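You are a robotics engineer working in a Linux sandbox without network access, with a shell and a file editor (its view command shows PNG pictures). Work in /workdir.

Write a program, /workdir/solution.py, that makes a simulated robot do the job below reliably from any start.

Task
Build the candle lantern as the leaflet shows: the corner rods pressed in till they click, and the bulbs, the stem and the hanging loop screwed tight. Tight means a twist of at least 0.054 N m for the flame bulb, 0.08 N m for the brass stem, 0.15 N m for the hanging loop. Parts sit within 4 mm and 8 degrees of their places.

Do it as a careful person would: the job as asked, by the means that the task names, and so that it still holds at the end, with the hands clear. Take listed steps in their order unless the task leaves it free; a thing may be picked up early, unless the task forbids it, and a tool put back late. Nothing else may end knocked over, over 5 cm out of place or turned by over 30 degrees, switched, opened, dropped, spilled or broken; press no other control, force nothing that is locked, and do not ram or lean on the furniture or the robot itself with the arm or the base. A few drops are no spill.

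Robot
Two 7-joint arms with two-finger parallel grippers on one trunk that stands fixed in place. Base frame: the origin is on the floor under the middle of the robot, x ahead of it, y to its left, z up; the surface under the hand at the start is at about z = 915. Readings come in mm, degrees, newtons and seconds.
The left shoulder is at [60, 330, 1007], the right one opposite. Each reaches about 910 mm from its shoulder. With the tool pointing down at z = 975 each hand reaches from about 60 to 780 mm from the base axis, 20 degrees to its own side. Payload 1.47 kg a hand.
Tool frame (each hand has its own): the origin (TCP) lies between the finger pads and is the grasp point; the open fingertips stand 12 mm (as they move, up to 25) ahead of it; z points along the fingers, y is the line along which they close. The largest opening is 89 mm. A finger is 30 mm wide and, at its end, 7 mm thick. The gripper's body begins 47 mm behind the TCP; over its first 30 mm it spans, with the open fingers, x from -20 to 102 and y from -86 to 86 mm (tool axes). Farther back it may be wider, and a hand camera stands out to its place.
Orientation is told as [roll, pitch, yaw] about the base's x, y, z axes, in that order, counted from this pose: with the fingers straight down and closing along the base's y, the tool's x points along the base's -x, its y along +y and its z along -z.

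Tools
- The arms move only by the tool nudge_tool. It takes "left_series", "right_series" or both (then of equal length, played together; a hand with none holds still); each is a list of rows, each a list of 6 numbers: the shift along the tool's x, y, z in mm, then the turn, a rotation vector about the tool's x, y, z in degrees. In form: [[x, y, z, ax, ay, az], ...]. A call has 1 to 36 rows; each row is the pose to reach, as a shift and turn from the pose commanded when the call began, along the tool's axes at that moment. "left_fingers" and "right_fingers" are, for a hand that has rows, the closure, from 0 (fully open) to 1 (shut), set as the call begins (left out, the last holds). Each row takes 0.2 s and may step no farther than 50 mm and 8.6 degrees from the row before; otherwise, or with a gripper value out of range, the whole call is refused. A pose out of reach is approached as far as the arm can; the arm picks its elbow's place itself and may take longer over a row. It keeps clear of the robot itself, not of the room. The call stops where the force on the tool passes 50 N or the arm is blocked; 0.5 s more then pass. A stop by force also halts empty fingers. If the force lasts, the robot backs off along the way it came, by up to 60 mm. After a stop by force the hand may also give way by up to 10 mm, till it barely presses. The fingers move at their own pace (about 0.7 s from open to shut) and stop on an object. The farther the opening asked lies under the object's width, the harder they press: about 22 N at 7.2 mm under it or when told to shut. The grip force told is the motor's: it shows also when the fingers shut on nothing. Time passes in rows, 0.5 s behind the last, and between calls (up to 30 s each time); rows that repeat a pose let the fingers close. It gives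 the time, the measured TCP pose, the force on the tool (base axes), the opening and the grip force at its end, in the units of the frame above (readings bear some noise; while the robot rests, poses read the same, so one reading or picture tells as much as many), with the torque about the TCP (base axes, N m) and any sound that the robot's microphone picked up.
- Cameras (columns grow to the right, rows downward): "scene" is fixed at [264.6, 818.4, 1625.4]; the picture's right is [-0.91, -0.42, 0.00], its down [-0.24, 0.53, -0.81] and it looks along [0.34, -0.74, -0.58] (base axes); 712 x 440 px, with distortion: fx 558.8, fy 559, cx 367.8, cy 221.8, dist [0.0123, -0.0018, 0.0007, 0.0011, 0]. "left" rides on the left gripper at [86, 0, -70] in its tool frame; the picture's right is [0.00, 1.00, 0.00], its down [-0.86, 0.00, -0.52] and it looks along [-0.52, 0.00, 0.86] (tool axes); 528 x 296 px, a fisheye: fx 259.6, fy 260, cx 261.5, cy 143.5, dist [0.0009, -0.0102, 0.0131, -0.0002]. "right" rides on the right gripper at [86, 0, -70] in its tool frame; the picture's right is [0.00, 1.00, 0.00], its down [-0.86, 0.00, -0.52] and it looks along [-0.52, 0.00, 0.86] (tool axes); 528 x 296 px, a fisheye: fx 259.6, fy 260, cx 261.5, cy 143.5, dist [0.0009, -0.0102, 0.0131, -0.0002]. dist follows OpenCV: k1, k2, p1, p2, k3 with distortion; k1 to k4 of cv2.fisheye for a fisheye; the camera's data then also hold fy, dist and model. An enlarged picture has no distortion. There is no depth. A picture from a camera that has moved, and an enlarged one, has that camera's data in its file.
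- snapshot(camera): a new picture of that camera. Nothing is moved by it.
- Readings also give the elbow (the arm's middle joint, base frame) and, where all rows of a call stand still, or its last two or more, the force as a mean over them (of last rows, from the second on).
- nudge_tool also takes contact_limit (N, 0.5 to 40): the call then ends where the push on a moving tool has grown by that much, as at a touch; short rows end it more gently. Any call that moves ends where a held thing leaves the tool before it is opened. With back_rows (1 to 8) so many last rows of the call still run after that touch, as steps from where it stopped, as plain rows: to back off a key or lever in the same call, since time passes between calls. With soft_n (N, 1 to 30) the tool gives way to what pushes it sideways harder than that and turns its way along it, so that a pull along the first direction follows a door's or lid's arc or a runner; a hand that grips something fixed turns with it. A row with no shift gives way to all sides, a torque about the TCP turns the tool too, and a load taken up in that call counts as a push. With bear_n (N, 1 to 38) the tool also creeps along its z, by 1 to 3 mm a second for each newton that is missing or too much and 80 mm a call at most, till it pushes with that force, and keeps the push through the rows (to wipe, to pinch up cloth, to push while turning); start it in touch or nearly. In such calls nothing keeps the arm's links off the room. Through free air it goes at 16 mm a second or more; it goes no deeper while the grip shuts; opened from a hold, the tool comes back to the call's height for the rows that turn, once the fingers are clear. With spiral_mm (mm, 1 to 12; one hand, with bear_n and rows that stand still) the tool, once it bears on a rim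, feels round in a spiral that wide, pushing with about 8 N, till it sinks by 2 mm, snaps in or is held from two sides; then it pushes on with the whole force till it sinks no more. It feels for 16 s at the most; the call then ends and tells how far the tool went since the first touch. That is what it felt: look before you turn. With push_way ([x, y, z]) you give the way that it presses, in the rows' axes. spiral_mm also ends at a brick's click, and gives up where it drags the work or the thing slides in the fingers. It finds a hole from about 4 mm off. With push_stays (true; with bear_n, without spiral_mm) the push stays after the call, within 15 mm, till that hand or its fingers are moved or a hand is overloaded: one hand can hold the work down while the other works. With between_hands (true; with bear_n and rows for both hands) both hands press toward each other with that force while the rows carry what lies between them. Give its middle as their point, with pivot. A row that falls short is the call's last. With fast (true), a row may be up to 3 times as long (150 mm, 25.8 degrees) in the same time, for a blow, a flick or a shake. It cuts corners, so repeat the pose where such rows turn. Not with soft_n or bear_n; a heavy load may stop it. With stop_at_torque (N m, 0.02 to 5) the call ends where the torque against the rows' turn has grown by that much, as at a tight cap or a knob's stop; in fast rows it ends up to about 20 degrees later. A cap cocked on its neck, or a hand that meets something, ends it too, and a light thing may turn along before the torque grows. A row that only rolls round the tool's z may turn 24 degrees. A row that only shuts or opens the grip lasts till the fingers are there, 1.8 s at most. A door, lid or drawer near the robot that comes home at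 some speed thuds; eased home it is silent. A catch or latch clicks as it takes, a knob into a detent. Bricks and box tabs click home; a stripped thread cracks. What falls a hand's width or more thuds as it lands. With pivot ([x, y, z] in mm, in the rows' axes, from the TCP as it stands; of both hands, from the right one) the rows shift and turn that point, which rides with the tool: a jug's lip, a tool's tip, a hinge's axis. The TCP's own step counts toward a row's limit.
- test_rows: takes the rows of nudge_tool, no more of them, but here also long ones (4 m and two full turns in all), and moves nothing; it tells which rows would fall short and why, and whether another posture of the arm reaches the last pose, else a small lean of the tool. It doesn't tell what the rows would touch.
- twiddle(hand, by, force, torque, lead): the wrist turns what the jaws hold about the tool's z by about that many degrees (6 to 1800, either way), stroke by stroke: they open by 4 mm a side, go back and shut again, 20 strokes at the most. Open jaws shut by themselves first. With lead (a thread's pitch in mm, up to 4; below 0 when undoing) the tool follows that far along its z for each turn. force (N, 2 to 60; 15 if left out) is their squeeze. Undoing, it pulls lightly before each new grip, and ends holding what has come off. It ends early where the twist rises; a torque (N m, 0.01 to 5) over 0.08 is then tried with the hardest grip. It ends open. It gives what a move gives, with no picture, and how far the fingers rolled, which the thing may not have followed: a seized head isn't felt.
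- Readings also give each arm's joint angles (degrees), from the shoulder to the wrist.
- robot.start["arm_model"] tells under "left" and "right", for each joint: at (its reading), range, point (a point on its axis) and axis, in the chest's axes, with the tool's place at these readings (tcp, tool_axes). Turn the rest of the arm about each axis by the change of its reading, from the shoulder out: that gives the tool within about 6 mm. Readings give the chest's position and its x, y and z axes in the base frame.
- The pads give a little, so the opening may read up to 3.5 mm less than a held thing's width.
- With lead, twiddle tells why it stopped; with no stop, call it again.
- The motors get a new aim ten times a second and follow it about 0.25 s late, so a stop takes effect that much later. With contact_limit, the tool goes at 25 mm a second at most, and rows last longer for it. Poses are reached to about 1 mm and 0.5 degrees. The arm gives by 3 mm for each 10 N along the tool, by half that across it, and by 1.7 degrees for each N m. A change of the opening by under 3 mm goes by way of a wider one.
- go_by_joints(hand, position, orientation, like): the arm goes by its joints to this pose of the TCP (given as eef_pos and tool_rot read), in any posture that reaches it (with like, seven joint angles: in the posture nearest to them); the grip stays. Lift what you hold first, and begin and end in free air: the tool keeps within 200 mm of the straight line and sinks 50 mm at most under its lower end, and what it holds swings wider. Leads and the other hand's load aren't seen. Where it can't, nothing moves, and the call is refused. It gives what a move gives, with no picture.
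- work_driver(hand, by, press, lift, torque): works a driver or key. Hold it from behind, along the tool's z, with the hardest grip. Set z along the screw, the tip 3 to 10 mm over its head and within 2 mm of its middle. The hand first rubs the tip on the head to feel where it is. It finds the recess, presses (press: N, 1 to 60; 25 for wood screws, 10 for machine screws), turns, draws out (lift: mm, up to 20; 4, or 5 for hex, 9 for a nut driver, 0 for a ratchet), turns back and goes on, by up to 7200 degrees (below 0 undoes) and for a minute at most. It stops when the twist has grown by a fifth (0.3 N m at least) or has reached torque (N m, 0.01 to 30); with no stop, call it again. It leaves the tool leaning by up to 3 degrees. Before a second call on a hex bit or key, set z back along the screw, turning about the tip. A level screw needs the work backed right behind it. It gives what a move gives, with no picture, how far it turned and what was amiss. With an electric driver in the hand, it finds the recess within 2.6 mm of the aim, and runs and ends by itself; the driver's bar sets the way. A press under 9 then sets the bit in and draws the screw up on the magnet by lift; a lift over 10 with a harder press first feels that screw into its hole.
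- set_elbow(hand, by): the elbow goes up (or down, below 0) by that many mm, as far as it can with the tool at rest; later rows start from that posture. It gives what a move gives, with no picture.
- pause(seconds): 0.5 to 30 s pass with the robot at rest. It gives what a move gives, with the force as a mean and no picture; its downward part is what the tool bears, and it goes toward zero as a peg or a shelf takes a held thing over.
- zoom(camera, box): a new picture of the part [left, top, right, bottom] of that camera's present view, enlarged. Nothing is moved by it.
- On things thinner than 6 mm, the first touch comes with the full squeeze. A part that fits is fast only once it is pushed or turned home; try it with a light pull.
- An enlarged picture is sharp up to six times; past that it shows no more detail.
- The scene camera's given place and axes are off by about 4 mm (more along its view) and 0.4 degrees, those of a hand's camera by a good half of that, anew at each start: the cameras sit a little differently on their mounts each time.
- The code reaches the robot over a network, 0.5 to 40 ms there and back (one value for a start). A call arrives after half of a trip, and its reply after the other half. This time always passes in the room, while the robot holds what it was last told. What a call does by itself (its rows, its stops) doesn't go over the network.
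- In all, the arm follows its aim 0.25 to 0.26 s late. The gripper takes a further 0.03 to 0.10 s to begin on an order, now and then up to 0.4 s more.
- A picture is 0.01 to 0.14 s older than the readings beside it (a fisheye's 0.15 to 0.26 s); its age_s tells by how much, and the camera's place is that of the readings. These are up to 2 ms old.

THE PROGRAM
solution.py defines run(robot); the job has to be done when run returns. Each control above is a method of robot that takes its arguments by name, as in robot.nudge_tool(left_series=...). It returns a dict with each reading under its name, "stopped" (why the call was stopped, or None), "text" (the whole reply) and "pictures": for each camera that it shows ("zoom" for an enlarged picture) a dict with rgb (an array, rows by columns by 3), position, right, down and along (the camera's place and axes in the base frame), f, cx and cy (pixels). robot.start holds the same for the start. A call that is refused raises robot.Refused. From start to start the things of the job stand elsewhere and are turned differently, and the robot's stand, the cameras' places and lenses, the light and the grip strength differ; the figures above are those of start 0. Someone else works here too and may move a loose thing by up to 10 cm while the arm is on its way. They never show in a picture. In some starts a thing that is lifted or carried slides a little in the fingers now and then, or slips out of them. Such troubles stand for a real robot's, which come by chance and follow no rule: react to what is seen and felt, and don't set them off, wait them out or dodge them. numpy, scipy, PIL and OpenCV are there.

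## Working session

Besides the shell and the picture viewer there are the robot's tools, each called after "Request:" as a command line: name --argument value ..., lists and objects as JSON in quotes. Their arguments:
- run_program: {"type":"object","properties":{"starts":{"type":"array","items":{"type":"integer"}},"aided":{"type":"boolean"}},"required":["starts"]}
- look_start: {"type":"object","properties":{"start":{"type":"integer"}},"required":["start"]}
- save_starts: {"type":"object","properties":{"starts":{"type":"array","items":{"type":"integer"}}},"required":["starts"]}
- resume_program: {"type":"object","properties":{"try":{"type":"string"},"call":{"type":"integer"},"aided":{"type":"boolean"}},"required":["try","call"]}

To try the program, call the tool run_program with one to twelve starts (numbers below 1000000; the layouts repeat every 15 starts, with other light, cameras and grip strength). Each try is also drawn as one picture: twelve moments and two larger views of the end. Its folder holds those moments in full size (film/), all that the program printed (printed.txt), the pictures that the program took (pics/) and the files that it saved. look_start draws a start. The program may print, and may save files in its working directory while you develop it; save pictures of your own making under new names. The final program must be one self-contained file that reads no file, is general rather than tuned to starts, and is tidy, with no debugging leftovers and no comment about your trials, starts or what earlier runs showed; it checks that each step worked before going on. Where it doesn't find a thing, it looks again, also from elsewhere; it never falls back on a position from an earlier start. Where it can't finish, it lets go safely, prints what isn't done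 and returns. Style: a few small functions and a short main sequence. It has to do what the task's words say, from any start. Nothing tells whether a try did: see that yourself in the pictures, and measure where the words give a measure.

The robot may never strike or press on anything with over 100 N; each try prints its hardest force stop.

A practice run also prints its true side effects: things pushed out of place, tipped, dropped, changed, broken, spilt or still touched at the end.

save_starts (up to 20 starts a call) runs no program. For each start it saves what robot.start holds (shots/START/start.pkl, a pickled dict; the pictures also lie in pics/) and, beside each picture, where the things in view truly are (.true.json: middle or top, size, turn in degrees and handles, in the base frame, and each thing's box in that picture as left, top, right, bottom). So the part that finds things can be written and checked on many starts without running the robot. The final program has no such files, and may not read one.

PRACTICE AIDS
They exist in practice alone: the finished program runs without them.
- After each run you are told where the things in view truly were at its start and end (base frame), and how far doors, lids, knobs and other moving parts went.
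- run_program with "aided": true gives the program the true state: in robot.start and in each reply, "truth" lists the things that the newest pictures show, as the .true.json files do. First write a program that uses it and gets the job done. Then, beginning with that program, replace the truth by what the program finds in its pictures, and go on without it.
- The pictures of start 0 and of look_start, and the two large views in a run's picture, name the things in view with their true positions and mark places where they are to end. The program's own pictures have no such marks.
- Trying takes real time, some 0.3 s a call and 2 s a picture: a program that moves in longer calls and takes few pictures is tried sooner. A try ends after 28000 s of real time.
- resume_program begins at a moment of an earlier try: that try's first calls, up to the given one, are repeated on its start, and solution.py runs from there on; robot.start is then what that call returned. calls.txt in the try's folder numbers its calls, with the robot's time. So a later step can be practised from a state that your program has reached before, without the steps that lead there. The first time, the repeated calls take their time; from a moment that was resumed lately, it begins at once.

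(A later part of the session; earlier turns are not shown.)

```bash
cd /workdir && cat src/e_hand.py src/f_find.py
```

```text
# ---------------------------------------------------------------- hands

class Trouble(Exception):
    """A step did not work. `missing` is a thing that has to be looked for."""

    def __init__(self, text, missing=None):
        super().__init__(text)
        self.missing = missing


CAMERA = frame((86, 0, -70)) @ spin(y=-31.15) @ spin(z=90)
LENS_SIZE = np.array([528, 296])


class Hand(Arm):
    """An arm with its gripper and its camera. `load` is the thing it holds, with its pose in the tool frame, and `origin`
    that thing where it was taken. `aim` is where the tool has been told to be, which it reaches with some scatter."""

    def __init__(self, bench, side):
        super().__init__(np.add(bench.reading["arm_model"][side]["point"][0], bench.reading["chest position"]))
        self.bench, self.side, self.camera = bench, side, CAMERA
        self.aim, self.load, self.origin = self.pose, None, None
        given = bench.reading["pictures"][side]
        self.lens, self.lens_centre = given["f"], np.array([given["cx"], given["cy"]])

    def read(self, name):
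        return np.array(self.bench.reading[f"{self.side}_{name}"], float)

    @property
    def pose(self):
        pose = frame(self.read("eef_pos"))
        pose[:3, :3] = Rotation.from_euler("xyz", self.read("tool_rot"), degrees=True).as_matrix() * (-1, 1, -1)
        return pose

    @property
    def opening(self):
        return float(self.read("opening"))

    def act(self, name, **arguments):
        """Uses one of the robot's own controls on this hand."""
        reply = self.bench.call(name, hand=self.side, **arguments)
        self.aim = self.pose
        return reply

    def follow(self, poses, opening=None, **options):
        """Plays the poses as rows; tells why the hand stopped, if it did."""
        if opening is not None:
            options[f"{self.side}_fingers"] = float(np.interp(opening, (0, 12.7, 31.2, 52.7, 89), (1, 0.85, 0.65, 0.4, 0)))
        for part in np.array_split(np.array(poses), (len(poses) + 35) // 36):
            rows = [twist(inv(self.aim) @ pose).tolist() for pose in part]
            reply = self.bench.call("nudge_tool", **{f"{self.side}_series": rows}, **options)
            miss, yielding = twist(inv(part[-1]) @ self.pose), "bear_n" in options
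            stop = reply["stopped"] or ("it fell short" if norm(miss) > 8 and not yielding else None)
            lasting = np.interp(norm(miss[:3]), (1, 2.5), (0.4, 1))
            self.aim = self.pose if stop or yielding else part[-1] @ frame(lasting * miss[:3], 0.6 * miss[3:])
            if stop:
                break
        return stop

    def slide(self, goal, stride=45.0, **options):
        return self.follow(paced(self.aim, [goal], stride), **options)

    def settle(self, goal, tries=3):
        """Corrects the pose till the TCP, or the foot of the held thing, is well at the goal."""
        foot = self.load.pose[:, 3] if self.load else (0, 0, 0, 1)
        for _ in range(tries):
            if norm(((self.pose - goal) @ foot)[:3] * (1, 1, 0.4)) < 0.8 and norm(twist(inv(goal) @ self.pose)[3:]) < 0.6:
                break
            self.slide(goal, 20)

    def descend(self, goal, force=5.0, stride=5.0):
        """Moves gently toward a pose till it meets something; gives how far above the pose it ends."""
        self.slide(goal, stride, contact_limit=force)
        return self.pose[2, 3] - goal[2, 3]

    def press(self, force, rows, **options):
        """Pushes straight down with a force."""
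        self.follow([self.aim] * rows, bear_n=force, push_way=(-self.aim[2, :3]).tolist(), **options)

    def lift(self, height, stride=20.0):
        self.slide(self.leaned(shift(z=height) @ self.aim, 4), stride)

    def grip(self, opening):
        self.follow([self.aim] * 2, opening)

    def travel(self, goal, opening=None):
        """Goes to a pose over all that stands on the table."""
        def bulk(pose):
            held = [carry(pose @ self.load.pose, self.load.shape.cloud)] if self.load else []
            return np.concatenate([self.bulk(pose, max(self.opening, opening or 0)), *held])

        self.bench.clear_for(self)
        stop = self.follow(paced(self.aim, self.route(self.aim, goal, Relief(self.bench.things), bulk)) + [goal], opening)
        if abs(self.read("joint angles")[2]) > 20:
            self.act("set_elbow", by=200)
        if stop:
            raise Trouble(f"the {self.side} hand was stopped on its way: {stop}")

    def park(self):
        """Goes up and aside, out of the other hand's way."""
        side = np.sign(self.shoulder[1])
        goal = aimed(self.shoulder + (230, 150 * side, 250), 30 * side)
        if norm(goal[:3, 3] - self.pose[:3, 3]) > 20:
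            self.bench.at_work = self
            self.travel(goal)

    def look(self, point, radius):
        """An enlarged picture of a ball round a point."""
        x, y, z = carry(inv(self.pose @ CAMERA), point)
        middle = self.lens_centre + self.lens * np.arctan2(np.hypot(x, y), z) * unit(np.array([x, y]))
        middle, half = np.clip(middle, 25, LENS_SIZE - 25), self.lens * np.arctan(radius / norm([x, y, z]))
        box = np.clip([middle - half, middle + half], 0, LENS_SIZE).astype(int)
        data = self.bench.call("zoom", camera=self.side, box=box.ravel().tolist())["pictures"]["zoom"]
        return Picture(data, self.pose @ self.camera, [(gripper(round(self.opening)), self.pose)])

    def view(self, point, radius, winding, tilt, distance):
        """Brings the camera of the empty hand to a distance from a point, or as near as there is room, and takes a picture."""
        point, relief = np.array(point, float), Relief(self.bench.things)
        heading = bearing(point - self.shoulder) + winding
        for distance in range(distance, distance + 300, 20):
            camera = carry(aimed((0, 0, 0), heading, tilt) @ CAMERA, (0, 0, distance))
            goal = self.leaned(aimed(point - camera, heading, tilt), pivot=point)
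            if not relief.rise(self.bulk(goal, 89)):
                break
        self.travel(goal, 89)
        return self.look(point, radius)


class Bench:
    """The robot and what is known of the table: fixtures, loose parts and the lantern as far as it is built."""

    def __init__(self, robot):
        self.robot, self.reading, self.clicks, self.surveys = robot, dict(robot.start), 0, 0
        self.fixtures, self.loose, self.lantern = [], [], []
        self.hands, self.at_work = [Hand(self, "left"), Hand(self, "right")], None

    @property
    def things(self):
        return self.fixtures + self.loose + self.lantern

    def besides(self, *things):
        return [thing for thing in self.things if thing not in things]

    def stock(self, shape):
        return [thing for thing in self.loose if thing.shape is shape]

    def built(self, shape):
        return [thing for thing in self.lantern if thing.shape is shape]

    def nearest(self, point):
        return min(self.hands, key=lambda hand: norm(hand.shoulder - point))

    def call(self, name, **arguments):
        try:
            reply = getattr(self.robot, name)(**arguments)
        except self.robot.Refused as refusal:
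            raise Trouble(f"the robot refused {name}: {refusal}") from refusal
        self.reading.update(reply)
        self.clicks += bool(re.search("heard:.*(snap|click)", reply["text"]))
        trace(self, name, arguments, reply)  #DBG
        return reply

    def clear_for(self, hand):
        """Makes the room over the table free for one hand."""
        if self.at_work is not hand:
            self.hands[hand is self.hands[0]].park()
            self.at_work = hand


# ---------------------------------------------------------------- finding things

AREA = np.array([(270.0, 860.0), (-450.0, 600.0)])
SURVEY = {"left": ((410, 50, 125), (690, 50, 125), (690, 360, 125), (410, 360, 100), (450, 230, 0), (720, 300, 0), (410, 360, -100), (690, 360, -125)),
          "right": ((410, -260, -100), (690, -260, -125), (690, 50, -125), (410, 50, -125), (450, -170, 0), (730, -240, 0), (410, -260, 100), (690, -260, 125))}
SMALL_PARTS = [SPACER, *[SLEEVE] * 4, *[BULB] * 4, ROSETTE, LOOP]
LYING = {SLEEVE: 90, BULB: 96, SPACER: 90, LOOP: 97, ROD: 90, STEM: 90}


def survey(bench):
    """Pictures of the whole table, each place from several sides and from above, and each time from a little elsewhere."""
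    turn = (0, -22, 18)[bench.surveys % 3]
    bench.surveys += 1
    return [hand.view((x, y, TABLE + 10), 220, winding + turn, 0 if winding else 30, 440 if winding else 400)
            for hand in bench.hands for x, y, winding in SURVEY[hand.side]]


def resting(shape, tilt):
    """The shape tipped by an angle, at rest on the plane z = 0 with its middle over the origin."""
    pose = spin(y=tilt) @ shift(z=-shape.middle[2])
    return shift(z=-carry(pose, shape.cloud)[:, 2].min()) @ pose if tilt else np.eye(4)


def stances(shape, tilt, step, within=180):
    """The shape at rest in a tilt, turned about the vertical in steps that move its rim by about two of `step`."""
    period = min(360 if tilt else shape.period, 2 * within)
    count = max(1, int(period * np.radians(shape.radius) / (2.2 * step)))
    return [spin(z=period * (k / count - 0.5)) @ resting(shape, tilt) for k in range(count)]


def confirm(shape, pose, pictures, others, freedom=ON_TABLE):
    """The pose that the pictures agree on, and how well they show the shape there."""
    probes = carry(pose, shape.skin[::8])
    views = [picture for picture in pictures if picture.shows(probes, others).mean() > 0.5]
    if not views:
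        return pose, 0.0
    pose = fit(shape, pose, views, freedom, others=others, spans=(6, 4, 2.5, 1.5))[0]
    shares = sorted(fit(shape, pose, [view], (2, 2, 0, 0, 0, 2), others=others, spans=(3, 2, 1.2))[1] for view in views)
    return pose, 0.5 * shares[-1] + 0.5 * sum(shares) / (len(shares) + 0.2)


def find_large(shape, pictures, others, area=AREA, step=6.0, within=180):
    """The one thing of a large shape, or None."""
    found = scan(shape, stances(shape, 0, step, within), pictures, area, step, others)
    found = [(score, *confirm(shape, pose, pictures, others)) for score, pose in found[:3] if score > 0.7 * found[0][0]]
    score, pose, share = max(found, key=lambda item: item[0] + item[2], default=(0, None, 0))
    log("large", shape.name, round(score, 2), round(share, 2), pose)  #DBG
    return Thing(shape, pose) if score + share > 0.7 else None


def sightings(shape, tilt, pictures, others, area, count):
    """The best places for a shape at rest in one tilt, clear of the other things: (merit, thing)."""
    relief, result = Relief(others), []
    found = scan(shape, stances(shape, tilt, 2.5), pictures, area, 2.5, others)
    for score, pose in [item for item in found if relief.top(carry(item[1], shape.middle)) < TABLE + 12][:count]:
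        pose, share = confirm(shape, pose, pictures, others, (10, 10, 4 * (tilt > 0), 0, 0, 10))
        result.append((score + share - 0.1 * (tilt > 0), Thing(shape, pose)))
    return result


def inspect(bench, thing, others):
    """Looks at a doubtful or lying thing from two sides and from close by; tells whether it is there."""
    shape, hand = thing.shape, bench.nearest(thing.middle)
    pictures = [hand.view(thing.middle, shape.radius + 25, winding, 0, 200) for winding in (55, -55)]
    floor = carry(thing.pose, shape.cloud)[:, 2].min() - TABLE
    guesses = [shift(z=height - floor) @ thing.pose for height in (range(0, 25, 4) if thing.lying else [0])]
    freedom = (3, 3, 3, 2, 2, 3) if thing.lying else (3, 3, 1.5, 0, 0, 3)
    pose, share = max((fit(shape, pin_down(shape, guess, pictures[0], 14, others)[0], pictures, freedom, others=others) for guess in guesses),
                      key=lambda item: item[1])
    log("inspect", shape.name, pose, round(share, 2), show=(pictures[1], [(shape, pose)]))  #DBG
    thing.pose = pose
    return share > 0.55 and carry(pose, shape.cloud)[:, 2].min() < max(Relief(others).top(thing.middle), TABLE) + 12


def choose(seen, wanted, accept):
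    """The best of the sightings that are accepted: no two in one place, and of each shape at most as many as `wanted` lists."""
    chosen, wanted = [], list(wanted)
    for merit, thing in sorted(seen, key=lambda item: -item[0]):
        if thing.shape in wanted and all(norm(thing.middle - other.middle) > 20 for other in chosen) and accept(merit, thing):
            wanted.remove(thing.shape)
            chosen.append(thing)
    return chosen


def find_small(bench, wanted, pictures, others, area=AREA):
    """Loose parts on the table, standing or lying."""
    seen = [item for shape in set(wanted) for item in sightings(shape, 0, pictures, others, area, wanted.count(shape) + 4)]
    sure = choose(seen, wanted, lambda merit, _: merit > 1.2)
    for shape in set(wanted) & set(LYING):
        if missing := wanted.count(shape) - sum(thing.shape is shape for thing in sure):
            seen += sightings(shape, LYING[shape], pictures, others, area, missing + 5)
    log("small", [(thing.shape.name, round(merit, 2), *thing.middle[:2].round(), round(lean(thing.pose))) for merit, thing in sorted(seen, key=lambda item: -item[0]) if merit > 0.7][:14])  #DBG
    return choose(seen, wanted, lambda merit, thing: (merit > 1.2 and not thing.lying) or (merit > 0.7 and inspect(bench, thing, others)))


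def search(bench, thing):
    """Finds a thing that is not where it was, first round that place and then on the whole table; tells whether it did."""
    def find(pictures, area):
        if thing.shape in (BASE, CROSS, TOP):
            return find_large(thing.shape, pictures, others, area)
        return next(iter(find_small(bench, [thing.shape], pictures, others, area)), None)

    place, others = np.r_[thing.middle[:2], TABLE + 10], [other for other in bench.besides(thing) if other.root is not thing]
    near = [bench.nearest(place).view(place, 140 + thing.shape.radius, winding, 0, 380) for winding in (110, 0, -110)]
    found = find(near, place[:2, None] + (-130, 130)) or find(survey(bench), AREA)
    if found:
        alike = [found.pose @ spin(z=turn) for turn in range(0, 360, thing.shape.period or 360)]
        thing.pose = max(alike, key=lambda pose: pose[:3, 0] @ thing.pose[:3, 0])
    return bool(found)


def supply(bench, shape):
    """The loose parts of a shape; where none is known, the table is searched for one."""
    if not bench.stock(shape):
        bench.loose += find_small(bench, [shape], survey(bench), bench.things)
    if not bench.stock(shape):
        raise Trouble(f"no {shape.name} was found")
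    return bench.stock(shape)


def calibrate(hand):
    """Measures, on the open fingertips, how the hand's camera sits on its mount."""
    for winding in (None, 60, -60):
        if winding:
            hand.view(hand.shoulder * (0, 0.4, 0) + (450, 0, TABLE), 100, winding, 0, 400)
        tool, picture = hand.pose, hand.look(hand.pose[:3, 3], 70)
        picture.blockers = []
        seen = snap(Fingertips, [tool], picture, tool[:3, :3].T, 7.7, 0.7)
        seen, share = fit(Fingertips, seen, [picture], (3, 3, 3, 0.1, 0.1, 0.1), tool[:3, :3], tool[:3, 3], spans=(1.6, 1, 0.7, 0.5))
        log("mount", hand.side, twist(inv(tool) @ seen), round(share, 2))  #DBG
        if share > 0.8:
            hand.camera = inv(seen) @ picture.pose
            return
    raise Trouble(f"the {hand.side} camera could not be calibrated")


def find_large_things(bench, pictures):
    """Finds the leaflet, the racks and the large parts."""
    wide = [hand.view((830, 130, TABLE + 90), 420, winding, -15, 520) for hand, winding in zip(bench.hands[::-1], (-140, 140))]
    found = [find_large(LEAFLET, wide, [], ((680, 940), (-150, 450)), 8, 30)]
    for shape, within in ((BASE, 180), (FULL_RACK, 40), (CROSS, 180), (TOP, 180), (BULB_RACK, 40)):
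        found.append(find_large(shape, pictures, [thing for thing in found if thing], within=within))
    if None in found[:5]:
        raise Trouble("the leaflet, the rod rack and the large parts were not all found")
    leaflet, base, rack, cross, top, bulb_rack = found
    fence = Thing(FENCE, shift(0, max(cross.middle[1], top.middle[1]) + 170, TABLE))
    bench.fixtures = [leaflet, Thing(LEAFLET_STAND, leaflet.pose), fence, Thing(ROD_RACK, rack.pose), *[bulb_rack] * bool(bulb_rack)]
    bench.loose = [base, cross, top, *[Thing(shape, rack.pose @ hole) for shape, hole in zip([ROD] * 4 + [STEM], ROD_HOLES)]]


def take_stock(bench):
    """Calibrates both cameras and finds everything on the table."""
    for hand in bench.hands:
        calibrate(hand)
    pictures = survey(bench)
    find_large_things(bench, pictures)
    bench.loose += find_small(bench, SMALL_PARTS, pictures, bench.things)
```

```bash
cd /workdir && cat src/h_pick.py
```

```text
# ---------------------------------------------------------------- taking and placing

@dataclass
class Grasp:
    """How a part is held: its width, the height on it where the pads close, how far the fingertips reach past that,
    the lowest height that they may reach, and the room to each side of the open fingers."""
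    width: float
    waist: float
    depth: float
    floor: float = 2.0
    room: float = 8.0


GRASPS = {BASE: Grasp(12, 40, 14), SPACER: Grasp(29, 15, 10), CROSS: Grasp(26, 25, 7, 18, 4.5), SLEEVE: Grasp(22, 32, 12),
          BULB: Grasp(23.5, 26, 9), ROD: Grasp(12, 116, 16), STEM: Grasp(14, 132, 10), TOP: Grasp(28, 57, 4, 53),
          ROSETTE: Grasp(35, 5, 4, 1.0), LOOP: Grasp(6, 33, 11, room=10)}
PECKS = [[(0, 0)] + [(radius * np.cos(angle), radius * np.sin(angle)) for angle in np.radians(angles)]
         for radius, angles in ((1.7, (0, 180, 60, 240, 120, 300)), (1.7, (90, 270, 30, 210, 150, 330)), (3.1, range(0, 360, 30)))]


def grasp_pose(thing, heading, tilt):
    """The tool pose that holds a thing; heading and tilt are counted in the thing's own frame."""
    def kept_above(floor, pose):
        return shift(z=max(floor - carry(pose, [(-15.5, 0, tip), (15.5, 0, tip)])[:, 2].min(), 0)) @ pose

    grasp, tip = GRASPS[thing.shape], fingertip(GRASPS[thing.shape].width)
    pose = aimed((0, 0, grasp.waist), heading, tilt)
    pose = kept_above(grasp.floor, pose @ shift(np.clip(24 * (thing.pose @ pose)[2, 0], -8, 8), 0, grasp.depth - tip))
    return kept_above(carry(thing.pose, thing.shape.cloud)[:, 2].min() + min(grasp.floor, 2), thing.pose @ pose)


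def ways_to_hold(thing):
    """The headings and tilts in which the fingers may close on a thing."""
    if not thing.lying:
        return itertools.product(range(0, 360, thing.shape.period or 15), (0, 6, -6, 12, -12, 20, -20, 28, -28, 36, -36, 45))
    upward = bearing(thing.pose[2, :2])
    return [(upward + turn, sign * tilt) for turn, sign in ((0, -1), (180, 1)) for tilt in (40, 50, 60, 75, 90)]


def ease(hand, pose, opening, lift, relief, own=None):
    """How comfortably a hand works at a pose: mostly the gap that it keeps. Below zero it is at its limit, and at -1 it cannot.
    The fingertips may come close to what the `own` relief shows."""
    slack, (_, _, winding) = min(hand.slack(shift(z=lift) @ pose), hand.slack(pose)), hand.bearings(pose)
    if slack < 0 or abs(winding) > 155 or pose[2, 2] > 0.1:
        return -1.0
    points = hand.bulk(pose, opening)
    ahead = carry(inv(pose), points)[:, 2] > fingertip(opening) - 30
    gap = min(relief.gap(points), 16) if own is None else min(relief.gap(points), own.gap(points[~ahead]) + 4, 16)
    return min(gap, slack / 7 - 1) if gap < 0 or slack < 7 else 2 + gap + min(slack, 40) / 20 - abs(winding) / 100


def best_seating(hand, shape, grip, seats, lift, reliefs):
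    """The handiest tool pose that puts a held shape on one of the seats, in any turn that fits: (ease, pose, seat's number)."""
    goals = [(seat @ spin(z=turn) @ inv(grip), number) for number, seat in enumerate(seats) for turn in range(0, 360, shape.period or 15)]
    return max(((ease(hand, goal, GRASPS[shape].width + 10, lift, *reliefs), goal, number) for goal, number in goals), key=lambda item: item[0])


def plan(bench, things, seats, lift, host=None, obstacles=None):
    """The best way to take one of the things to one of the seats: (merit, hand, thing, heading, tilt). Lying things go first."""
    options, placing = [(-1.0, None, None, 0, 0)], {}
    for thing in things:
        grasp, others = GRASPS[thing.shape], obstacles or bench.besides(thing)
        at_pick = Relief(others), Relief([thing])
        at_seat = Relief([other for other in others if other is not host]), Relief([host] if host else [])
        for hand, (heading, tilt) in itertools.product(bench.hands, ways_to_hold(thing)):
            pose, way = grasp_pose(thing, heading, tilt), (hand, tilt, thing.lying)
            taking = ease(hand, pose, grasp.width + 2 * grasp.room, 45, *at_pick)
            if taking > 0 and way not in placing:
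                placing[way] = best_seating(hand, thing.shape, inv(pose) @ thing.pose, seats, lift, at_seat)[0]
            if taking > 0 and placing[way] > 0:
                merit = 40 - 100 / (2 + taking) - 60 / (2 + placing[way]) - abs(tilt) / 6 - 2 * bool(tilt)
                failures = sum(norm(twist(inv(pose) @ failed)[3:]) < 40 for failed in thing.failed_grasps)
                options.append((max(merit, 0.1) * 0.7 ** failures, hand, thing, heading, tilt))
    return max(options, key=lambda option: option[0] + 25 * bool(option[2] and option[2].lying))


def locate(hand, thing, reach=12.0):
    """Measures a loose thing's pose anew from where the hand is."""
    others = [other for other in hand.bench.besides(thing) if norm(other.middle - thing.middle) < 250]
    picture = hand.look(thing.middle, thing.shape.radius + reach + 5)
    tipping = 1.5 if thing.shape in (ROD, STEM) else 0
    pose, _ = pin_down(thing.shape, thing.pose, picture, reach, others)
    pose, share = fit(thing.shape, pose, [picture], (3, 3, 0.7, tipping, tipping, 3), others=others)
    log("locate", thing.shape.name, pose, round(share, 2), pose[:2, 3] - thing.pose[:2, 3], show=(picture, [(thing.shape, pose)]))  #DBG
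    if share < 0.45:
        raise Trouble(f"the {thing.shape.name} is not where it was", thing)
    thing.pose = pose


def close_on(hand, thing, goal):
    """Lowers the open fingers to the goal and shuts them; tells whether they hold the thing. For a flat one they feel for the table."""
    grasp = GRASPS[thing.shape]
    past, gentleness = (6, 3) if grasp.floor < 2 else (0, 5)
    above = hand.descend(shift(z=-past) @ goal, force=gentleness, stride=gentleness) - past
    log(" at grasp", round(above, 1), hand.read("ft_force"))  #DBG
    if above > 4.5:
        return False
    hand.settle(shift(z=above + 2.5 if past else max(above - 0.5, 0)) @ goal, 2)
    hand.grip(max(grasp.width - 10, 0))
    return abs(hand.opening - grasp.width) < 4 and hand.read("grip_force") > 10


def take(bench, things, seats, lift, host=None):
    """Looks at one of the loose things from close by, grips it so that it can go to one of the seats, and lifts it. Gives the hand."""
    merit, hand, thing, heading, tilt = plan(bench, things, seats, lift, host)
    log("plan", things[0].shape.name, round(merit, 1), hand and hand.side, heading, tilt, thing and thing.pose)  #DBG
    if not hand:
        raise Trouble(f"no hand can take the {things[0].shape.name} to its place", things[0])
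    grasp = GRASPS[thing.shape]
    opening, planned = grasp.width + 2 * grasp.room, grasp_pose(thing, heading, tilt)
    above = carry(thing.pose, thing.shape.cloud)[:, 2].max() - carry(planned, (0, 0, fingertip(opening)))[2] + 15.5 * abs(planned[2, 0]) + 6
    thing.failed_grasps.append(planned)
    hand.travel(hand.leaned(shift(z=above + 25) @ planned), max(opening, 60))
    locate(hand, thing)
    if not thing.shape.period:
        heading = bearing(thing.pose[:3, :3].T @ planned[:3, :3] @ spin(y=-tilt)[:3, 0])
    goal = grasp_pose(thing, heading, tilt)
    hand.slide(hand.leaned(shift(z=above) @ goal, 4), opening=opening)
    hand.settle(shift(z=min(above, 45)) @ goal)
    if not close_on(hand, thing, goal):
        log("no grip", hand.opening, hand.read("grip_force"), hand.pose[:3, 3] - goal[:3, 3])  #DBG
        hand.grip(opening)
        raise Trouble(f"the fingers did not close on the {thing.shape.name}")
    grip = inv(hand.pose) @ thing.pose
    log("took", thing.shape.name, hand.side, round(tilt), "o", hand.opening, "g", hand.read("grip_force"), grip[:3, 3])  #DBG
    grip[1, 3] -= carry(grip, (0, 0, grasp.waist))[1]
    hand.load, hand.origin = Thing(thing.shape, grip), thing
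    bench.loose.remove(thing)
    thing.failed_grasps.pop()
    hand.lift(45, 12)
    check_load(hand)
    return hand


def holds(hand):
    return hand.read("grip_force") > 5 and hand.opening > GRASPS[hand.load.shape].width - 5


def check_load(hand):
    if not holds(hand):
        raise Trouble(f"the {hand.load.shape.name} slipped out of the fingers")


def measure_load(hand, pictures):
    """Finds how the held thing sits in the fingers now: it may have slid or swung between the pads."""
    def attempt(slide, swings, leeway):
        poses = [moved(shift(*slide * axis) @ held, np.r_[0, 0, 0, angle * axes[:, 1]], waist) for angle in swings]
        pose = snap(shape, poses, pictures[0], [axis, np.cross(axes[:, 1], axis)], 4 + leeway / 3, 1)
        return fit(shape, pose, pictures, (1 + leeway, 0.3, 1 + leeway, 2.5 if shape is BULB else 0.7, leeway, 0.5), axes, waist)

    shape, axes, held = hand.load.shape, hand.pose[:3, :3], hand.pose @ hand.load.pose
    axis, waist = held[:3, 2], carry(held, (0, 0, GRASPS[shape].waist))
    pose, share = attempt(0, [0], 1)
    slid = max((attempt(slide, np.arange(-12, 12.1, 1.5), 3) for slide in (0, -8, 8, -16, 16, -24)), key=lambda item: item[1])
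    if slid[1] > max(share + 0.04, 0.55):
        log(" slid?", round(share, 2), round(slid[1], 2), np.r_[axes.T @ (carry(pose, (0, 0, GRASPS[shape].waist)) - waist), axes.T @ twist(pose @ inv(held))[3:]])  #DBG
        pose, share = slid
    log("load", shape.name, np.r_[axes.T @ (carry(pose, (0, 0, GRASPS[shape].waist)) - waist), axes.T @ twist(pose @ inv(held))[3:]], round(share, 2), show=(pictures[0], [(shape, pose)]))  #DBG
    if share > 0.4:
        hand.load.pose = inv(hand.pose) @ pose


def ensemble(host, things):
    """One shape for a host with the parts that sit on it."""
    parts = [solid.at(thing.seat) for thing in things if thing.host is host for solid in thing.shape.solids]
    return Shape(host.shape.name, host.shape.solids + parts, host.shape.period)


def locate_host(hand, host, pictures):
    """Measures the pose of the lantern's base or cross anew. The cross can only turn on the base."""
    sight = ensemble(host, hand.bench.lantern)
    others = [thing for thing in hand.bench.lantern if host not in (thing, thing.host)]
    others += [(hand.load.shape, hand.pose @ hand.load.pose)] if hand.load else []
    pose, _ = pin_down(sight, host.pose, pictures[0], 7, others)
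    pose, share = fit(sight, pose, pictures, (3, 3, 1.5, 0.3, 0.3, 2), others=others)
    log("host", sight.name, pose, round(share, 2), twist(inv(host.pose) @ pose), show=(pictures[0], [(sight, pose)], others))  #DBG
    if share < 0.4:
        raise Trouble(f"the {host.shape.name} is not where it was", host.root)
    host.root.pose = shift(*(pose - host.pose)[:3, 3]) @ host.root.pose
    host.pose = pose


def line_up(hand, host, seats, entry):
    """Carries the held thing over one of the seats on the host and looks at both. Gives the tool pose that seats it, and the seat."""
    bench, shape = hand.bench, hand.load.shape
    reliefs = Relief(bench.besides(host)), Relief([host])
    comfort, goal, number = best_seating(hand, shape, hand.load.pose, [host.pose @ seat for seat in seats], entry + 8, reliefs)
    if comfort <= -1:
        raise Trouble(f"the {shape.name} cannot be brought to its place as it is held")
    turned_seat = inv(host.pose) @ goal @ hand.load.pose
    hand.travel(hand.leaned(shift(z=entry + 22) @ goal, 4))
    check_load(hand)
    held = hand.pose @ hand.load.pose
    pictures = [hand.look(carry(held, shape.middle), shape.radius + 12), hand.look(carry(host.pose @ turned_seat, (0, 0, entry)), host.shape.radius * 0.85)]
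    if shape in (ROD, STEM):
        pictures.append(hand.look(held[:3, 3], 40))
    measure_load(hand, pictures if shape in (ROD, STEM) else pictures[:1])
    locate_host(hand, host, pictures[1:] + pictures[:1])
    target = host.pose @ turned_seat
    if not shape.period:
        target = target @ spin(z=bearing((inv(target) @ hand.pose @ hand.load.pose)[:3, 0]))
    return target @ inv(hand.load.pose), seats[number]


def lower(hand, goal, entry, feel):
    """Lowers the held thing toward its seat and presses it home; gives how far short of the seat it stays.
    With `feel` it feels round for the way in where it lands on a rim."""
    def short():
        return ((hand.pose - goal) @ hand.load.pose)[2, 3]

    def press_on():
        while (before := short()) > 1.5 and holds(hand):
            hand.press(12 if entry > 10 else 7, min(int(before / 3) + 5, 36), soft_n=2)
            log(" bear", ((hand.pose - goal) @ hand.load.pose)[:3, 3], hand.read("ft_force"))  #DBG
            if short() > before - 1.5:
                break

    hand.settle(shift(z=entry + 3) @ goal, 5)
    hand.descend(shift(z=-3) @ goal)
    log(" down", ((hand.pose - goal) @ hand.load.pose)[:3, 3], hand.read("ft_force"))  #DBG
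    press_on()
    if feel and short() > entry - 5 and holds(hand):
        hand.press(12, 3, spiral_mm=4)
        log(" spiral", ((hand.pose - goal) @ hand.load.pose)[:3, 3], hand.read("ft_force"))  #DBG
        press_on()
    check_load(hand)
    return short()


def insert(hand, goal, entry, pecks):
    """Puts the held thing on its seat, trying a little to each side where it does not go in; tells whether it did."""
    highest, clicks = 0.0, hand.bench.clicks
    for x, y in pecks:
        log(" peck", x, y) if x or y else None  #DBG
        short = lower(hand, shift(x, y) @ goal, entry, feel=entry > 10 and not (x or y))
        if short < min(3.0, entry / 2) or short < min(highest - 3, 5) or hand.bench.clicks > clicks:
            return True
        highest = max(highest, short)
        hand.lift(max(entry - short, 0) + 11, 12)
    return False


def let_go(hand):
    """Opens the fingers and draws the hand back."""
    width, hand.load = GRASPS[hand.load.shape].width, None
    hand.grip(width + 10)
    hand.lift(50)


def set_down(hand, pose):
    """Puts the held thing at a pose on the table, or back into its rack."""
    bench, thing = hand.bench, hand.origin
    comfort, goal, _ = best_seating(hand, thing.shape, hand.load.pose, [pose], 45, [Relief(bench.things)])
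    goal = goal if comfort > -1 else pose @ inv(hand.load.pose)
    hand.travel(hand.leaned(shift(z=45) @ goal, 4))
    check_load(hand)
    if thing.shape in (ROD, STEM) and lean(pose) < 30:
        landed = any(insert(hand, goal, 31, pecks) for pecks in PECKS)
    else:
        hand.settle(shift(z=15) @ goal)
        landed = hand.descend(shift(z=-6) @ goal, np.clip(4 - hand.read("ft_force")[2], 4, 20), 4) < 13
    if not landed:
        raise Trouble(f"the {thing.shape.name} met something where it was to be put down")
    log("set down", thing.shape.name, hand.pose @ hand.load.pose, hand.read("ft_force"))  #DBG
    thing.pose = goal @ hand.load.pose
    bench.loose.append(thing)
    let_go(hand)


def move(bench, thing, site):
    """Moves a loose thing to another place on the table."""
    hand = take(bench, [thing], [site], 45)
    set_down(hand, site)
    locate(hand, thing)
```

```bash
cd /workdir && cat src/i_steps.py; cat build.py dbg.py
```

```text
# ---------------------------------------------------------------- screwing

@dataclass
class Thread:
    """How far a part sinks and turns till it is tight, the twist that it needs and gets (N m), and the height of the TCP on it."""
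    sink: float
    angle: float
    needs: float
    gets: float
    height: float


def come_over(bench, thing, height, opening):
    """Brings an upright hand round a part of the lantern, its TCP at a height on the part's axis. Gives the hand."""
    def goal():
        point = carry(thing.pose, (0, 0, height))
        azimuth = bearing(point - hand.shoulder)
        return aimed(point, azimuth + (wrap(bearing(thing.pose[:3, 0]) - azimuth - 10, 180) + 10 if thing.shape is LOOP else 0))

    point = carry(thing.pose, (0, 0, height + 25))
    hand = max(bench.hands, key=lambda hand: min(hand.slack(aimed(point, 0)), 30) + 5 * (hand is bench.at_work))
    clear = thing.shape.high[2] - height + fingertip(opening) + 5
    hand.travel(hand.leaned(shift(z=clear + 10) @ goal(), 4), opening)
    locate_host(hand, thing.host, [hand.look(thing.middle, 0.85 * thing.host.shape.radius)])
    hand.settle(hand.leaned(shift(z=clear) @ goal(), 4))
    if hand.descend(goal()) > 4:
        raise Trouble(f"the fingers met something beside the {thing.shape.name}")
    hand.settle(goal())
    return hand


def twiddle(hand, thread):
    """Screws a round part in; gives the angle turned, and whether it ended tight."""
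    turned = 0.0
    for _ in range(4):
        text = hand.act("twiddle", by=thread.angle + 200, force=15, torque=thread.gets, lead=min(360 * thread.sink / thread.angle, 4))["text"]
        turned += sum(abs(float(angle)) for angle in re.findall(r"fingers rolled: (-?[\d.]+)", text))
        slipped = re.search(r"slip, at about ([\d.]+)", text)
        if "stopped:" in text:
            return turned, "rose to the torque" in text or bool(slipped and float(slipped[1]) > 1.2 * thread.needs)
    return turned, False


def cinch(hand, torque):
    """Turns on in steps, as far as the wrist can, till the twist is reached as the mean of some readings; tells whether it was."""
    for _ in range(30):
        held = np.mean([hand.bench.call("pause", seconds=0.5)[f"{hand.side}_moment"][2] for _ in range(8)])
        log("  twist", round(held, 3), hand.pose, hand.opening, hand.read("ft_force"))  #DBG
        if held > torque or hand.bearings(hand.pose)[2] < -120:
            break
        hand.slide(hand.aim @ spin(z=np.clip((torque - held) / 0.005, 4, 20)))
    return held > torque


def wind(hand, thread):
    """Screws a flat part in by half turns, the fingers opening wide between them; gives the angle turned, and whether it ended tight."""
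    def stroke(angle, step, **options):
        start = aimed((*axis, hand.aim[2, 3]), bearing(hand.aim[:3, 0]))
        return hand.follow([start @ spin(z=part) for part in np.linspace(0, angle, int(abs(angle) / step) + 2)], **options)

    axis, turned, tight = hand.aim[:2, 3], 0.0, False
    for _ in range(18):
        hand.grip(0)
        if hand.opening < 3:
            break
        winding = hand.bearings(hand.pose)[2]
        stop = stroke(winding + 80, 5.5, bear_n=3, stop_at_torque=0.1)
        log("stroke", stop and stop[:60], round(turned), hand.pose, hand.read("ft_force"), hand.read("moment"))  #DBG
        tight = bool(stop) and cinch(hand, thread.gets)
        turned += winding - hand.bearings(hand.pose)[2]
        if tight:
            break
        hand.grip(50)
        stroke(-180, 20)
    hand.grip(50)
    return turned, tight


def tighten(bench, thing, thread, progress):
    """Screws a part that stands in its thread tight. `progress` lists the angles that it has been turned by."""
    hand = come_over(bench, thing, thread.height, 50 if thing.shape is LOOP else GRASPS[thing.shape].width + 16)
    turned, tight = (wind if thing.shape is LOOP else twiddle)(hand, thread)
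    progress.append(turned)
    thing.seat = thing.seat @ spin(z=-turned)
    log("tight", thing.shape.name, tight, progress)  #DBG
    if tight and sum(progress) < 0.5 * thread.angle and thing.shape is not LOOP:
        hand.act("twiddle", by=-sum(progress) - 30, force=15, torque=2 * thread.gets, lead=-360 * thread.sink / thread.angle)
        progress.clear()
        raise Trouble(f"the {thing.shape.name} jammed in its thread")
    if not tight:
        raise Trouble(f"the {thing.shape.name} did not come tight")
    thing.seat = thing.seat @ shift(z=-thread.sink)
    hand.lift(55)


# ---------------------------------------------------------------- the steps

@dataclass
class Step:
    """A step of the leaflet: the part, what it goes on, its seats there, how deep it goes in, and its thread if it has one."""
    shape: Shape
    host: Shape
    seats: list
    entry: float
    thread: Thread = None


def raised(places, height):
    return [place @ shift(z=height) for place in places]


CANDLE_STEPS = [Step(SPACER, BASE, [shift(z=9)], 62), Step(CROSS, BASE, [shift(z=31)], 40), Step(SLEEVE, CROSS, raised(SOCKETS, 15), 45),
                Step(BULB, CROSS, raised(SOCKETS, 55), 5, Thread(6, 880, 0.054, 0.1, 40))]
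CAGE_STEPS = [Step(ROD, BASE, raised(CORNERS, 15), 16), Step(STEM, BASE, [shift(z=63.8)], 7, Thread(3.8, 1450, 0.08, 0.12, 147)),
              Step(TOP, BASE, [shift(z=166.5)], 38)]
CROWN_STEPS = [Step(ROSETTE, BASE, [shift(z=226.5)], 18), Step(LOOP, BASE, [shift(z=238.3)], 5.7, Thread(4.3, 1550, 0.15, 0.21, 46))]


def free_sites(bench, thing, cost, gap, step):
    """The thing's pose, as it stands or lies, at the places where it keeps a gap from all others: cheapest first, turned in steps."""
    relief, cloud = Relief(bench.besides(thing)), carry(thing.pose, thing.shape.cloud)
    layer, foot = relief.layers[Relief.GAPS.index(gap)], cloud[cloud[:, 2] < cloud[:, 2].min() + 14]
    here = np.r_[thing.middle[:2], cloud[:, 2].min()]
    within = 180 if thing.lying else thing.shape.period / 2
    turns = [spin(z=angle) @ shift(*-here) for angle in sorted(np.arange(-within, within, step), key=abs) or [0]]
    places = [np.array([x, y, TABLE]) for x, y in itertools.product(range(350, 640, 5), range(-250, 400, 5))]
    for place in sorted(places, key=lambda place: cost(place) + 0.1 * norm(place - here)):
        for turn in turns:
            points = carry(shift(*place) @ turn, foot)
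            if points[:, 0].min() > 310 and layer[relief.cells(points)].max() < TABLE:
                yield shift(*place) @ turn @ thing.pose
    raise Trouble(f"there is no free place for the {thing.shape.name}")


def spans(bench, place):
    """How far a place is from the left and from the right shoulder."""
    return [norm((place - hand.shoulder)[:2]) for hand in bench.hands]


def place_base(bench):
    """Sets the base where an upright hand can reach the top of the finished lantern."""
    def cost(place):
        left, right = spans(bench, place)
        return 3 * max(min(left, right) - 520, 0) + max(right - 560, 0) + 0.5 * max(left - 560, 0)

    base = bench.stock(BASE)[0]
    if min(spans(bench, base.pose[:3, 3])) > 530:
        move(bench, base, next(free_sites(bench, base, cost, 12, 9)))
    bench.loose.remove(base)
    bench.lantern.append(base)


def make_handy(bench, thing, step, obstacles, enough):
    """Moves a part to a better place where the way from its place to its seat has not enough merit among the obstacles."""
    def cost(place):
        return 3 * max(240 - norm(place - host.middle), 0) + max(min(spans(bench, place)) - 480, 0)

    def merit(pose):
        return plan(bench, [Thing(thing.shape, pose)], seats, step.entry + 8, host, obstacles)[0]

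    host = bench.built(step.host)[0]
    seats, sites = [host.pose @ seat for seat in free_seats(bench, step)], []
    best, best_site = merit(thing.pose), None
    log("room", thing.shape.name, round(best, 1), norm(thing.middle - host.middle))  #DBG
    for site in free_sites(bench, thing, cost, 30, 45) if best < enough else ():
        if all(norm(twist(inv(site) @ other)) > 40 for other in sites):
            sites.append(site)
            if (gain := min(merit(site), plan(bench, [thing], [site], 45)[0])) > best + 2:
                best, best_site = gain, site
            if best > max(enough, 20) or len(sites) == 16:
                break
    if best_site is not None:
        move(bench, thing, best_site)


def make_room(bench):
    """Moves the parts that go on last, if the cage would keep the hands from them."""
    cage = [Thing(step.shape, bench.lantern[0].pose @ seat) for step in CAGE_STEPS for seat in step.seats]
    for step in CROWN_STEPS:
        for thing in bench.stock(step.shape):
            make_handy(bench, thing, step, bench.fixtures + bench.lantern + cage, 26.5)


def click_home(hand, clicks):
    """Presses a rod till it has been heard to click; tells whether it has."""
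    for force in (12, 15, 18):
        if hand.bench.clicks == clicks:
            hand.press(force, 6, soft_n=2)
    return hand.bench.clicks > clicks


def seat_load(hand, host, seats, entry):
    """Puts the held part on one of the seats, looking anew where it does not go in; gives that seat."""
    clicks = hand.bench.clicks
    for pecks in PECKS:
        goal, seat = line_up(hand, host, seats, entry)
        if insert(hand, goal, entry, pecks) and (hand.load.shape is not ROD or click_home(hand, clicks)):
            return seat
        hand.lift(entry + 8)
    raise Trouble(f"the {hand.load.shape.name} did not go into its place")


def seen_in_place(bench, thing):
    """Whether a part is seen on its seat, from where the hand is or else from two other sides."""
    hand, others, radius = bench.at_work, bench.besides(thing), thing.shape.radius + 30
    for winding in (None, 70, -70):
        picture = hand.look(thing.middle, radius) if winding is None else hand.view(thing.middle, radius, winding, 0, 200)
        pose = snap(thing.shape, [thing.pose], picture, np.eye(3)[:2], 4, 1, others)
        pose, share = fit(thing.shape, pose, [picture], (2, 2, 2, 2, 2, 3), others=others)
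        log("check", thing.shape.name, twist(inv(thing.pose) @ pose), round(share, 2), show=(picture, [(thing.shape, pose)], others))  #DBG
        if share > 0.5:
            return True
    return False


def free_seats(bench, step):
    return [seat for seat in step.seats if all(norm((seat - thing.seat)[:2, 3]) > 10 for thing in bench.built(step.shape))]


def add_part(bench, step):
    """Puts one part of a step on a free seat; gives it as built in."""
    host, seats, parts = bench.built(step.host)[0], free_seats(bench, step), supply(bench, step.shape)
    for thing in [thing for thing in parts if thing.lying or len(parts) == 1]:
        make_handy(bench, thing, step, bench.besides(thing), 19 if thing.lying else 0)
    hand = take(bench, supply(bench, step.shape), [host.pose @ seat for seat in seats], step.entry + 8, host)
    seat = seat_load(hand, host, seats, step.entry)
    turn = bearing((inv(host.pose @ seat) @ hand.pose @ hand.load.pose)[:3, 0]) if step.shape is LOOP else 0
    thing = Thing(step.shape, host.pose @ seat @ spin(z=turn), host)
    bench.lantern.append(thing)
    let_go(hand)
    if not seen_in_place(bench, thing):
        fallen = Thing(thing.shape, thing.pose)
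        if search(bench, fallen):
            bench.lantern.remove(thing)
            bench.loose.append(fallen)
            raise Trouble(f"the {thing.shape.name} fell off the lantern")
        print(f"The {thing.shape.name} was felt to go into its place, but could not be seen there.")
    return thing


def square_cross(bench):
    """Turns the cross, which has some play on its post, back to the middle of that play."""
    base, cross = bench.lantern[0], bench.built(CROSS)[0]
    for _ in range(3):
        hand = bench.at_work
        picture = hand.view(cross.middle, 100, 0, 0, 260)
        for host in (base, cross):
            locate_host(hand, host, [picture])
        skew = bearing(cross.seat[:3, 0])
        log("skew", round(skew, 1))  #DBG
        if abs(skew) < 2:
            return
        hand = come_over(bench, min(bench.built(BULB), key=lambda bulb: min(spans(bench, bulb.middle))), 40, 40)
        hand.grip(GRASPS[BULB].width - 4)
        hand.settle(moved(hand.pose, np.array([0, 0, 0, 0, 0, -skew]), cross.middle))
        hand.grip(40)
        hand.lift(55)


def empty_hands(bench):
    """Puts back what a hand still holds, counts what it lost as lying where it was taken, and draws the hand up."""
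    for hand in bench.hands:
        if hand.load and holds(hand):
            set_down(hand, hand.origin.pose)
        elif hand.load:
            bench.loose.append(hand.origin)
            hand.load = None
        elif hand.read("grip_force") > 5:
            hand.grip(hand.opening + 16)
    if bench.at_work and bench.at_work.pose[2, 3] < TABLE + 320:
        bench.at_work.lift(50)


def persist(bench, action, *arguments):
    """Does something; after any trouble it frees the hands, looks for what is missing and tries again."""
    trouble = None
    for _ in range(6):
        try:
            if trouble:
                print(f"Trying again: {trouble}.")
                empty_hands(bench)
                if trouble.missing and not search(bench, trouble.missing) and trouble.missing.shape in SMALL_PARTS:
                    bench.loose.remove(trouble.missing)
            return action(bench, *arguments)
        except Trouble as latest:
            log("TROUBLE", latest)  #DBG
            trouble = latest
    raise trouble


def carry_out(bench, steps, to_do):
    for step in steps:
        for _ in step.seats:
            thing = persist(bench, add_part, step)
            if step.thread:
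                persist(bench, tighten, thing, step.thread, [])
            to_do.remove(step.shape.name)


def retire(bench):
    """Lets go safely and takes both hands away."""
    empty_hands(bench)
    for hand in sorted(bench.hands, key=lambda hand: hand is not bench.at_work):
        hand.park()


def run(robot):
    bench = Bench(robot)
    to_do = [step.shape.name for step in CANDLE_STEPS + CAGE_STEPS + CROWN_STEPS for _ in step.seats]
    try:
        persist(bench, take_stock)
        persist(bench, place_base)
        persist(bench, make_room)
        carry_out(bench, CANDLE_STEPS, to_do)
        persist(bench, square_cross)
        for step in CROWN_STEPS:
            persist(bench, supply, step.shape)
        persist(bench, make_room)
        carry_out(bench, CAGE_STEPS + CROWN_STEPS, to_do)
        print("The lantern is built.")
    except Trouble as trouble:
        print(f"Gave up: {trouble}. Not done: {', '.join(to_do)}.")
    try:
        persist(bench, retire)
    except Trouble as trouble:
        print(f"The hands are not clear: {trouble}.")
import glob,sys,re
final=len(sys.argv)>1 and sys.argv[1]=='final'
s=''.join(open(f).read() for f in sorted(glob.glob('/workdir/src/*.py')))
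if final: s=''.join(l for l in s.splitlines(True) if '#DBG' not in l)
else:
    s=s.replace('inv, norm = ',"import sys;sys.path.insert(0,'/workdir')\nfrom dbg import log,trace,os\ninv, norm = ",1)
    if len(sys.argv)>1: s+=open(sys.argv[1]).read()
open('/workdir/solution.py','w').write(s)
import os,time,pickle
import numpy as np,cv2
STATE={'n':0,'t':0,'bench':None}
def fmt(v):
    if isinstance(v,np.ndarray) and v.ndim==0: v=float(v)
    if isinstance(v,np.ndarray) and v.shape==(4,4):
        return f"<{v[0,3]:.1f},{v[1,3]:.1f},{v[2,3]-915:.1f} y{np.degrees(np.arctan2(v[1,0],v[0,0])):.1f} l{np.degrees(np.arccos(np.clip(v[2,2],-1,1))):.1f}>"
    if isinstance(v,(np.ndarray,list,tuple)): return '['+' '.join(fmt(x) for x in v)+']'
    if isinstance(v,(float,np.floating)): return f'{v:.2f}'.rstrip('0').rstrip('.') if abs(v)<10 else f'{v:.1f}'.rstrip('0').rstrip('.')
    return str(v)
def log(*a,show=None):
    open('log.txt','a').write(f"{STATE['n']} {STATE['t']:.0f}s "+' '.join(fmt(x) for x in a)+'\n')
    if show:
        pic=show[0];im=pic.image.clip(0,255).astype(np.uint8)
        for (sh,po),col in zip(show[1],[(0,255,0),(255,0,255),(0,200,255)]*9):
            P,_=sh.outline(po,pic.eye,300+int(3*sh.radius));P=P[pic.shows(P,[o for o in (show[2] if len(show)>2 else []) if tuple(o)[0] is not sh])]
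            for u in pic.project(P): cv2.circle(im,tuple((u*16).astype(int)),8,col,-1,cv2.LINE_AA,4)
        cv2.imwrite(f"o{STATE['n']:03d}_{a[0].strip()}.jpg",im[...,::-1])
def trace(bench,name,args,r):
    STATE['n']+=1;STATE['t']=bench.reading['time'];STATE['bench']=bench
    x=' | '.join(l for l in r['text'].split('\n') if not l.startswith(('left_','right_','chest','time','left joints','right joints','stops so far')) and l.strip())
    x=x.replace("the force on the tool changed by as much as was asked; the commanded pose now lies on the row's line, as far along as the tool got",'touch')
    s=args.get('hand') or args.get('camera') or ('left' if 'left_series' in args else 'right' if 'right_series' in args else bench.at_work.side)
    R=bench.reading
    if s in('left','right'):
        open('trace.txt','a').write(f"{STATE['n']} {R['time']} {name} {s} rows={len(args.get(s+'_series',[]))} {({k:v for k,v in args.items() if 'series' not in k})} p={R[s+'_eef_pos']} r={R[s+'_tool_rot']} F={R[s+'_ft_force']} M={R[s+'_moment']} o={R[s+'_opening']} g={R[s+'_grip_force']} J={R[s+'_joint angles']} {x if name!='zoom' else ''}\n")
    if name not in('zoom','set_elbow') and x and not x.endswith('touch'): log('   !',name,x[:260])
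    if name=='zoom':
        h=[h for h in bench.hands if h.side==s]
        if h: pickle.dump((STATE['n'],s,h[0].pose,h[0].opening,h[0].camera,r.get('truth'),h[0].load and (h[0].load.shape.name,h[0].load.pose),[(t.shape.name,t.pose) for t in bench.things]),open('zooms.pkl','ab'))
```

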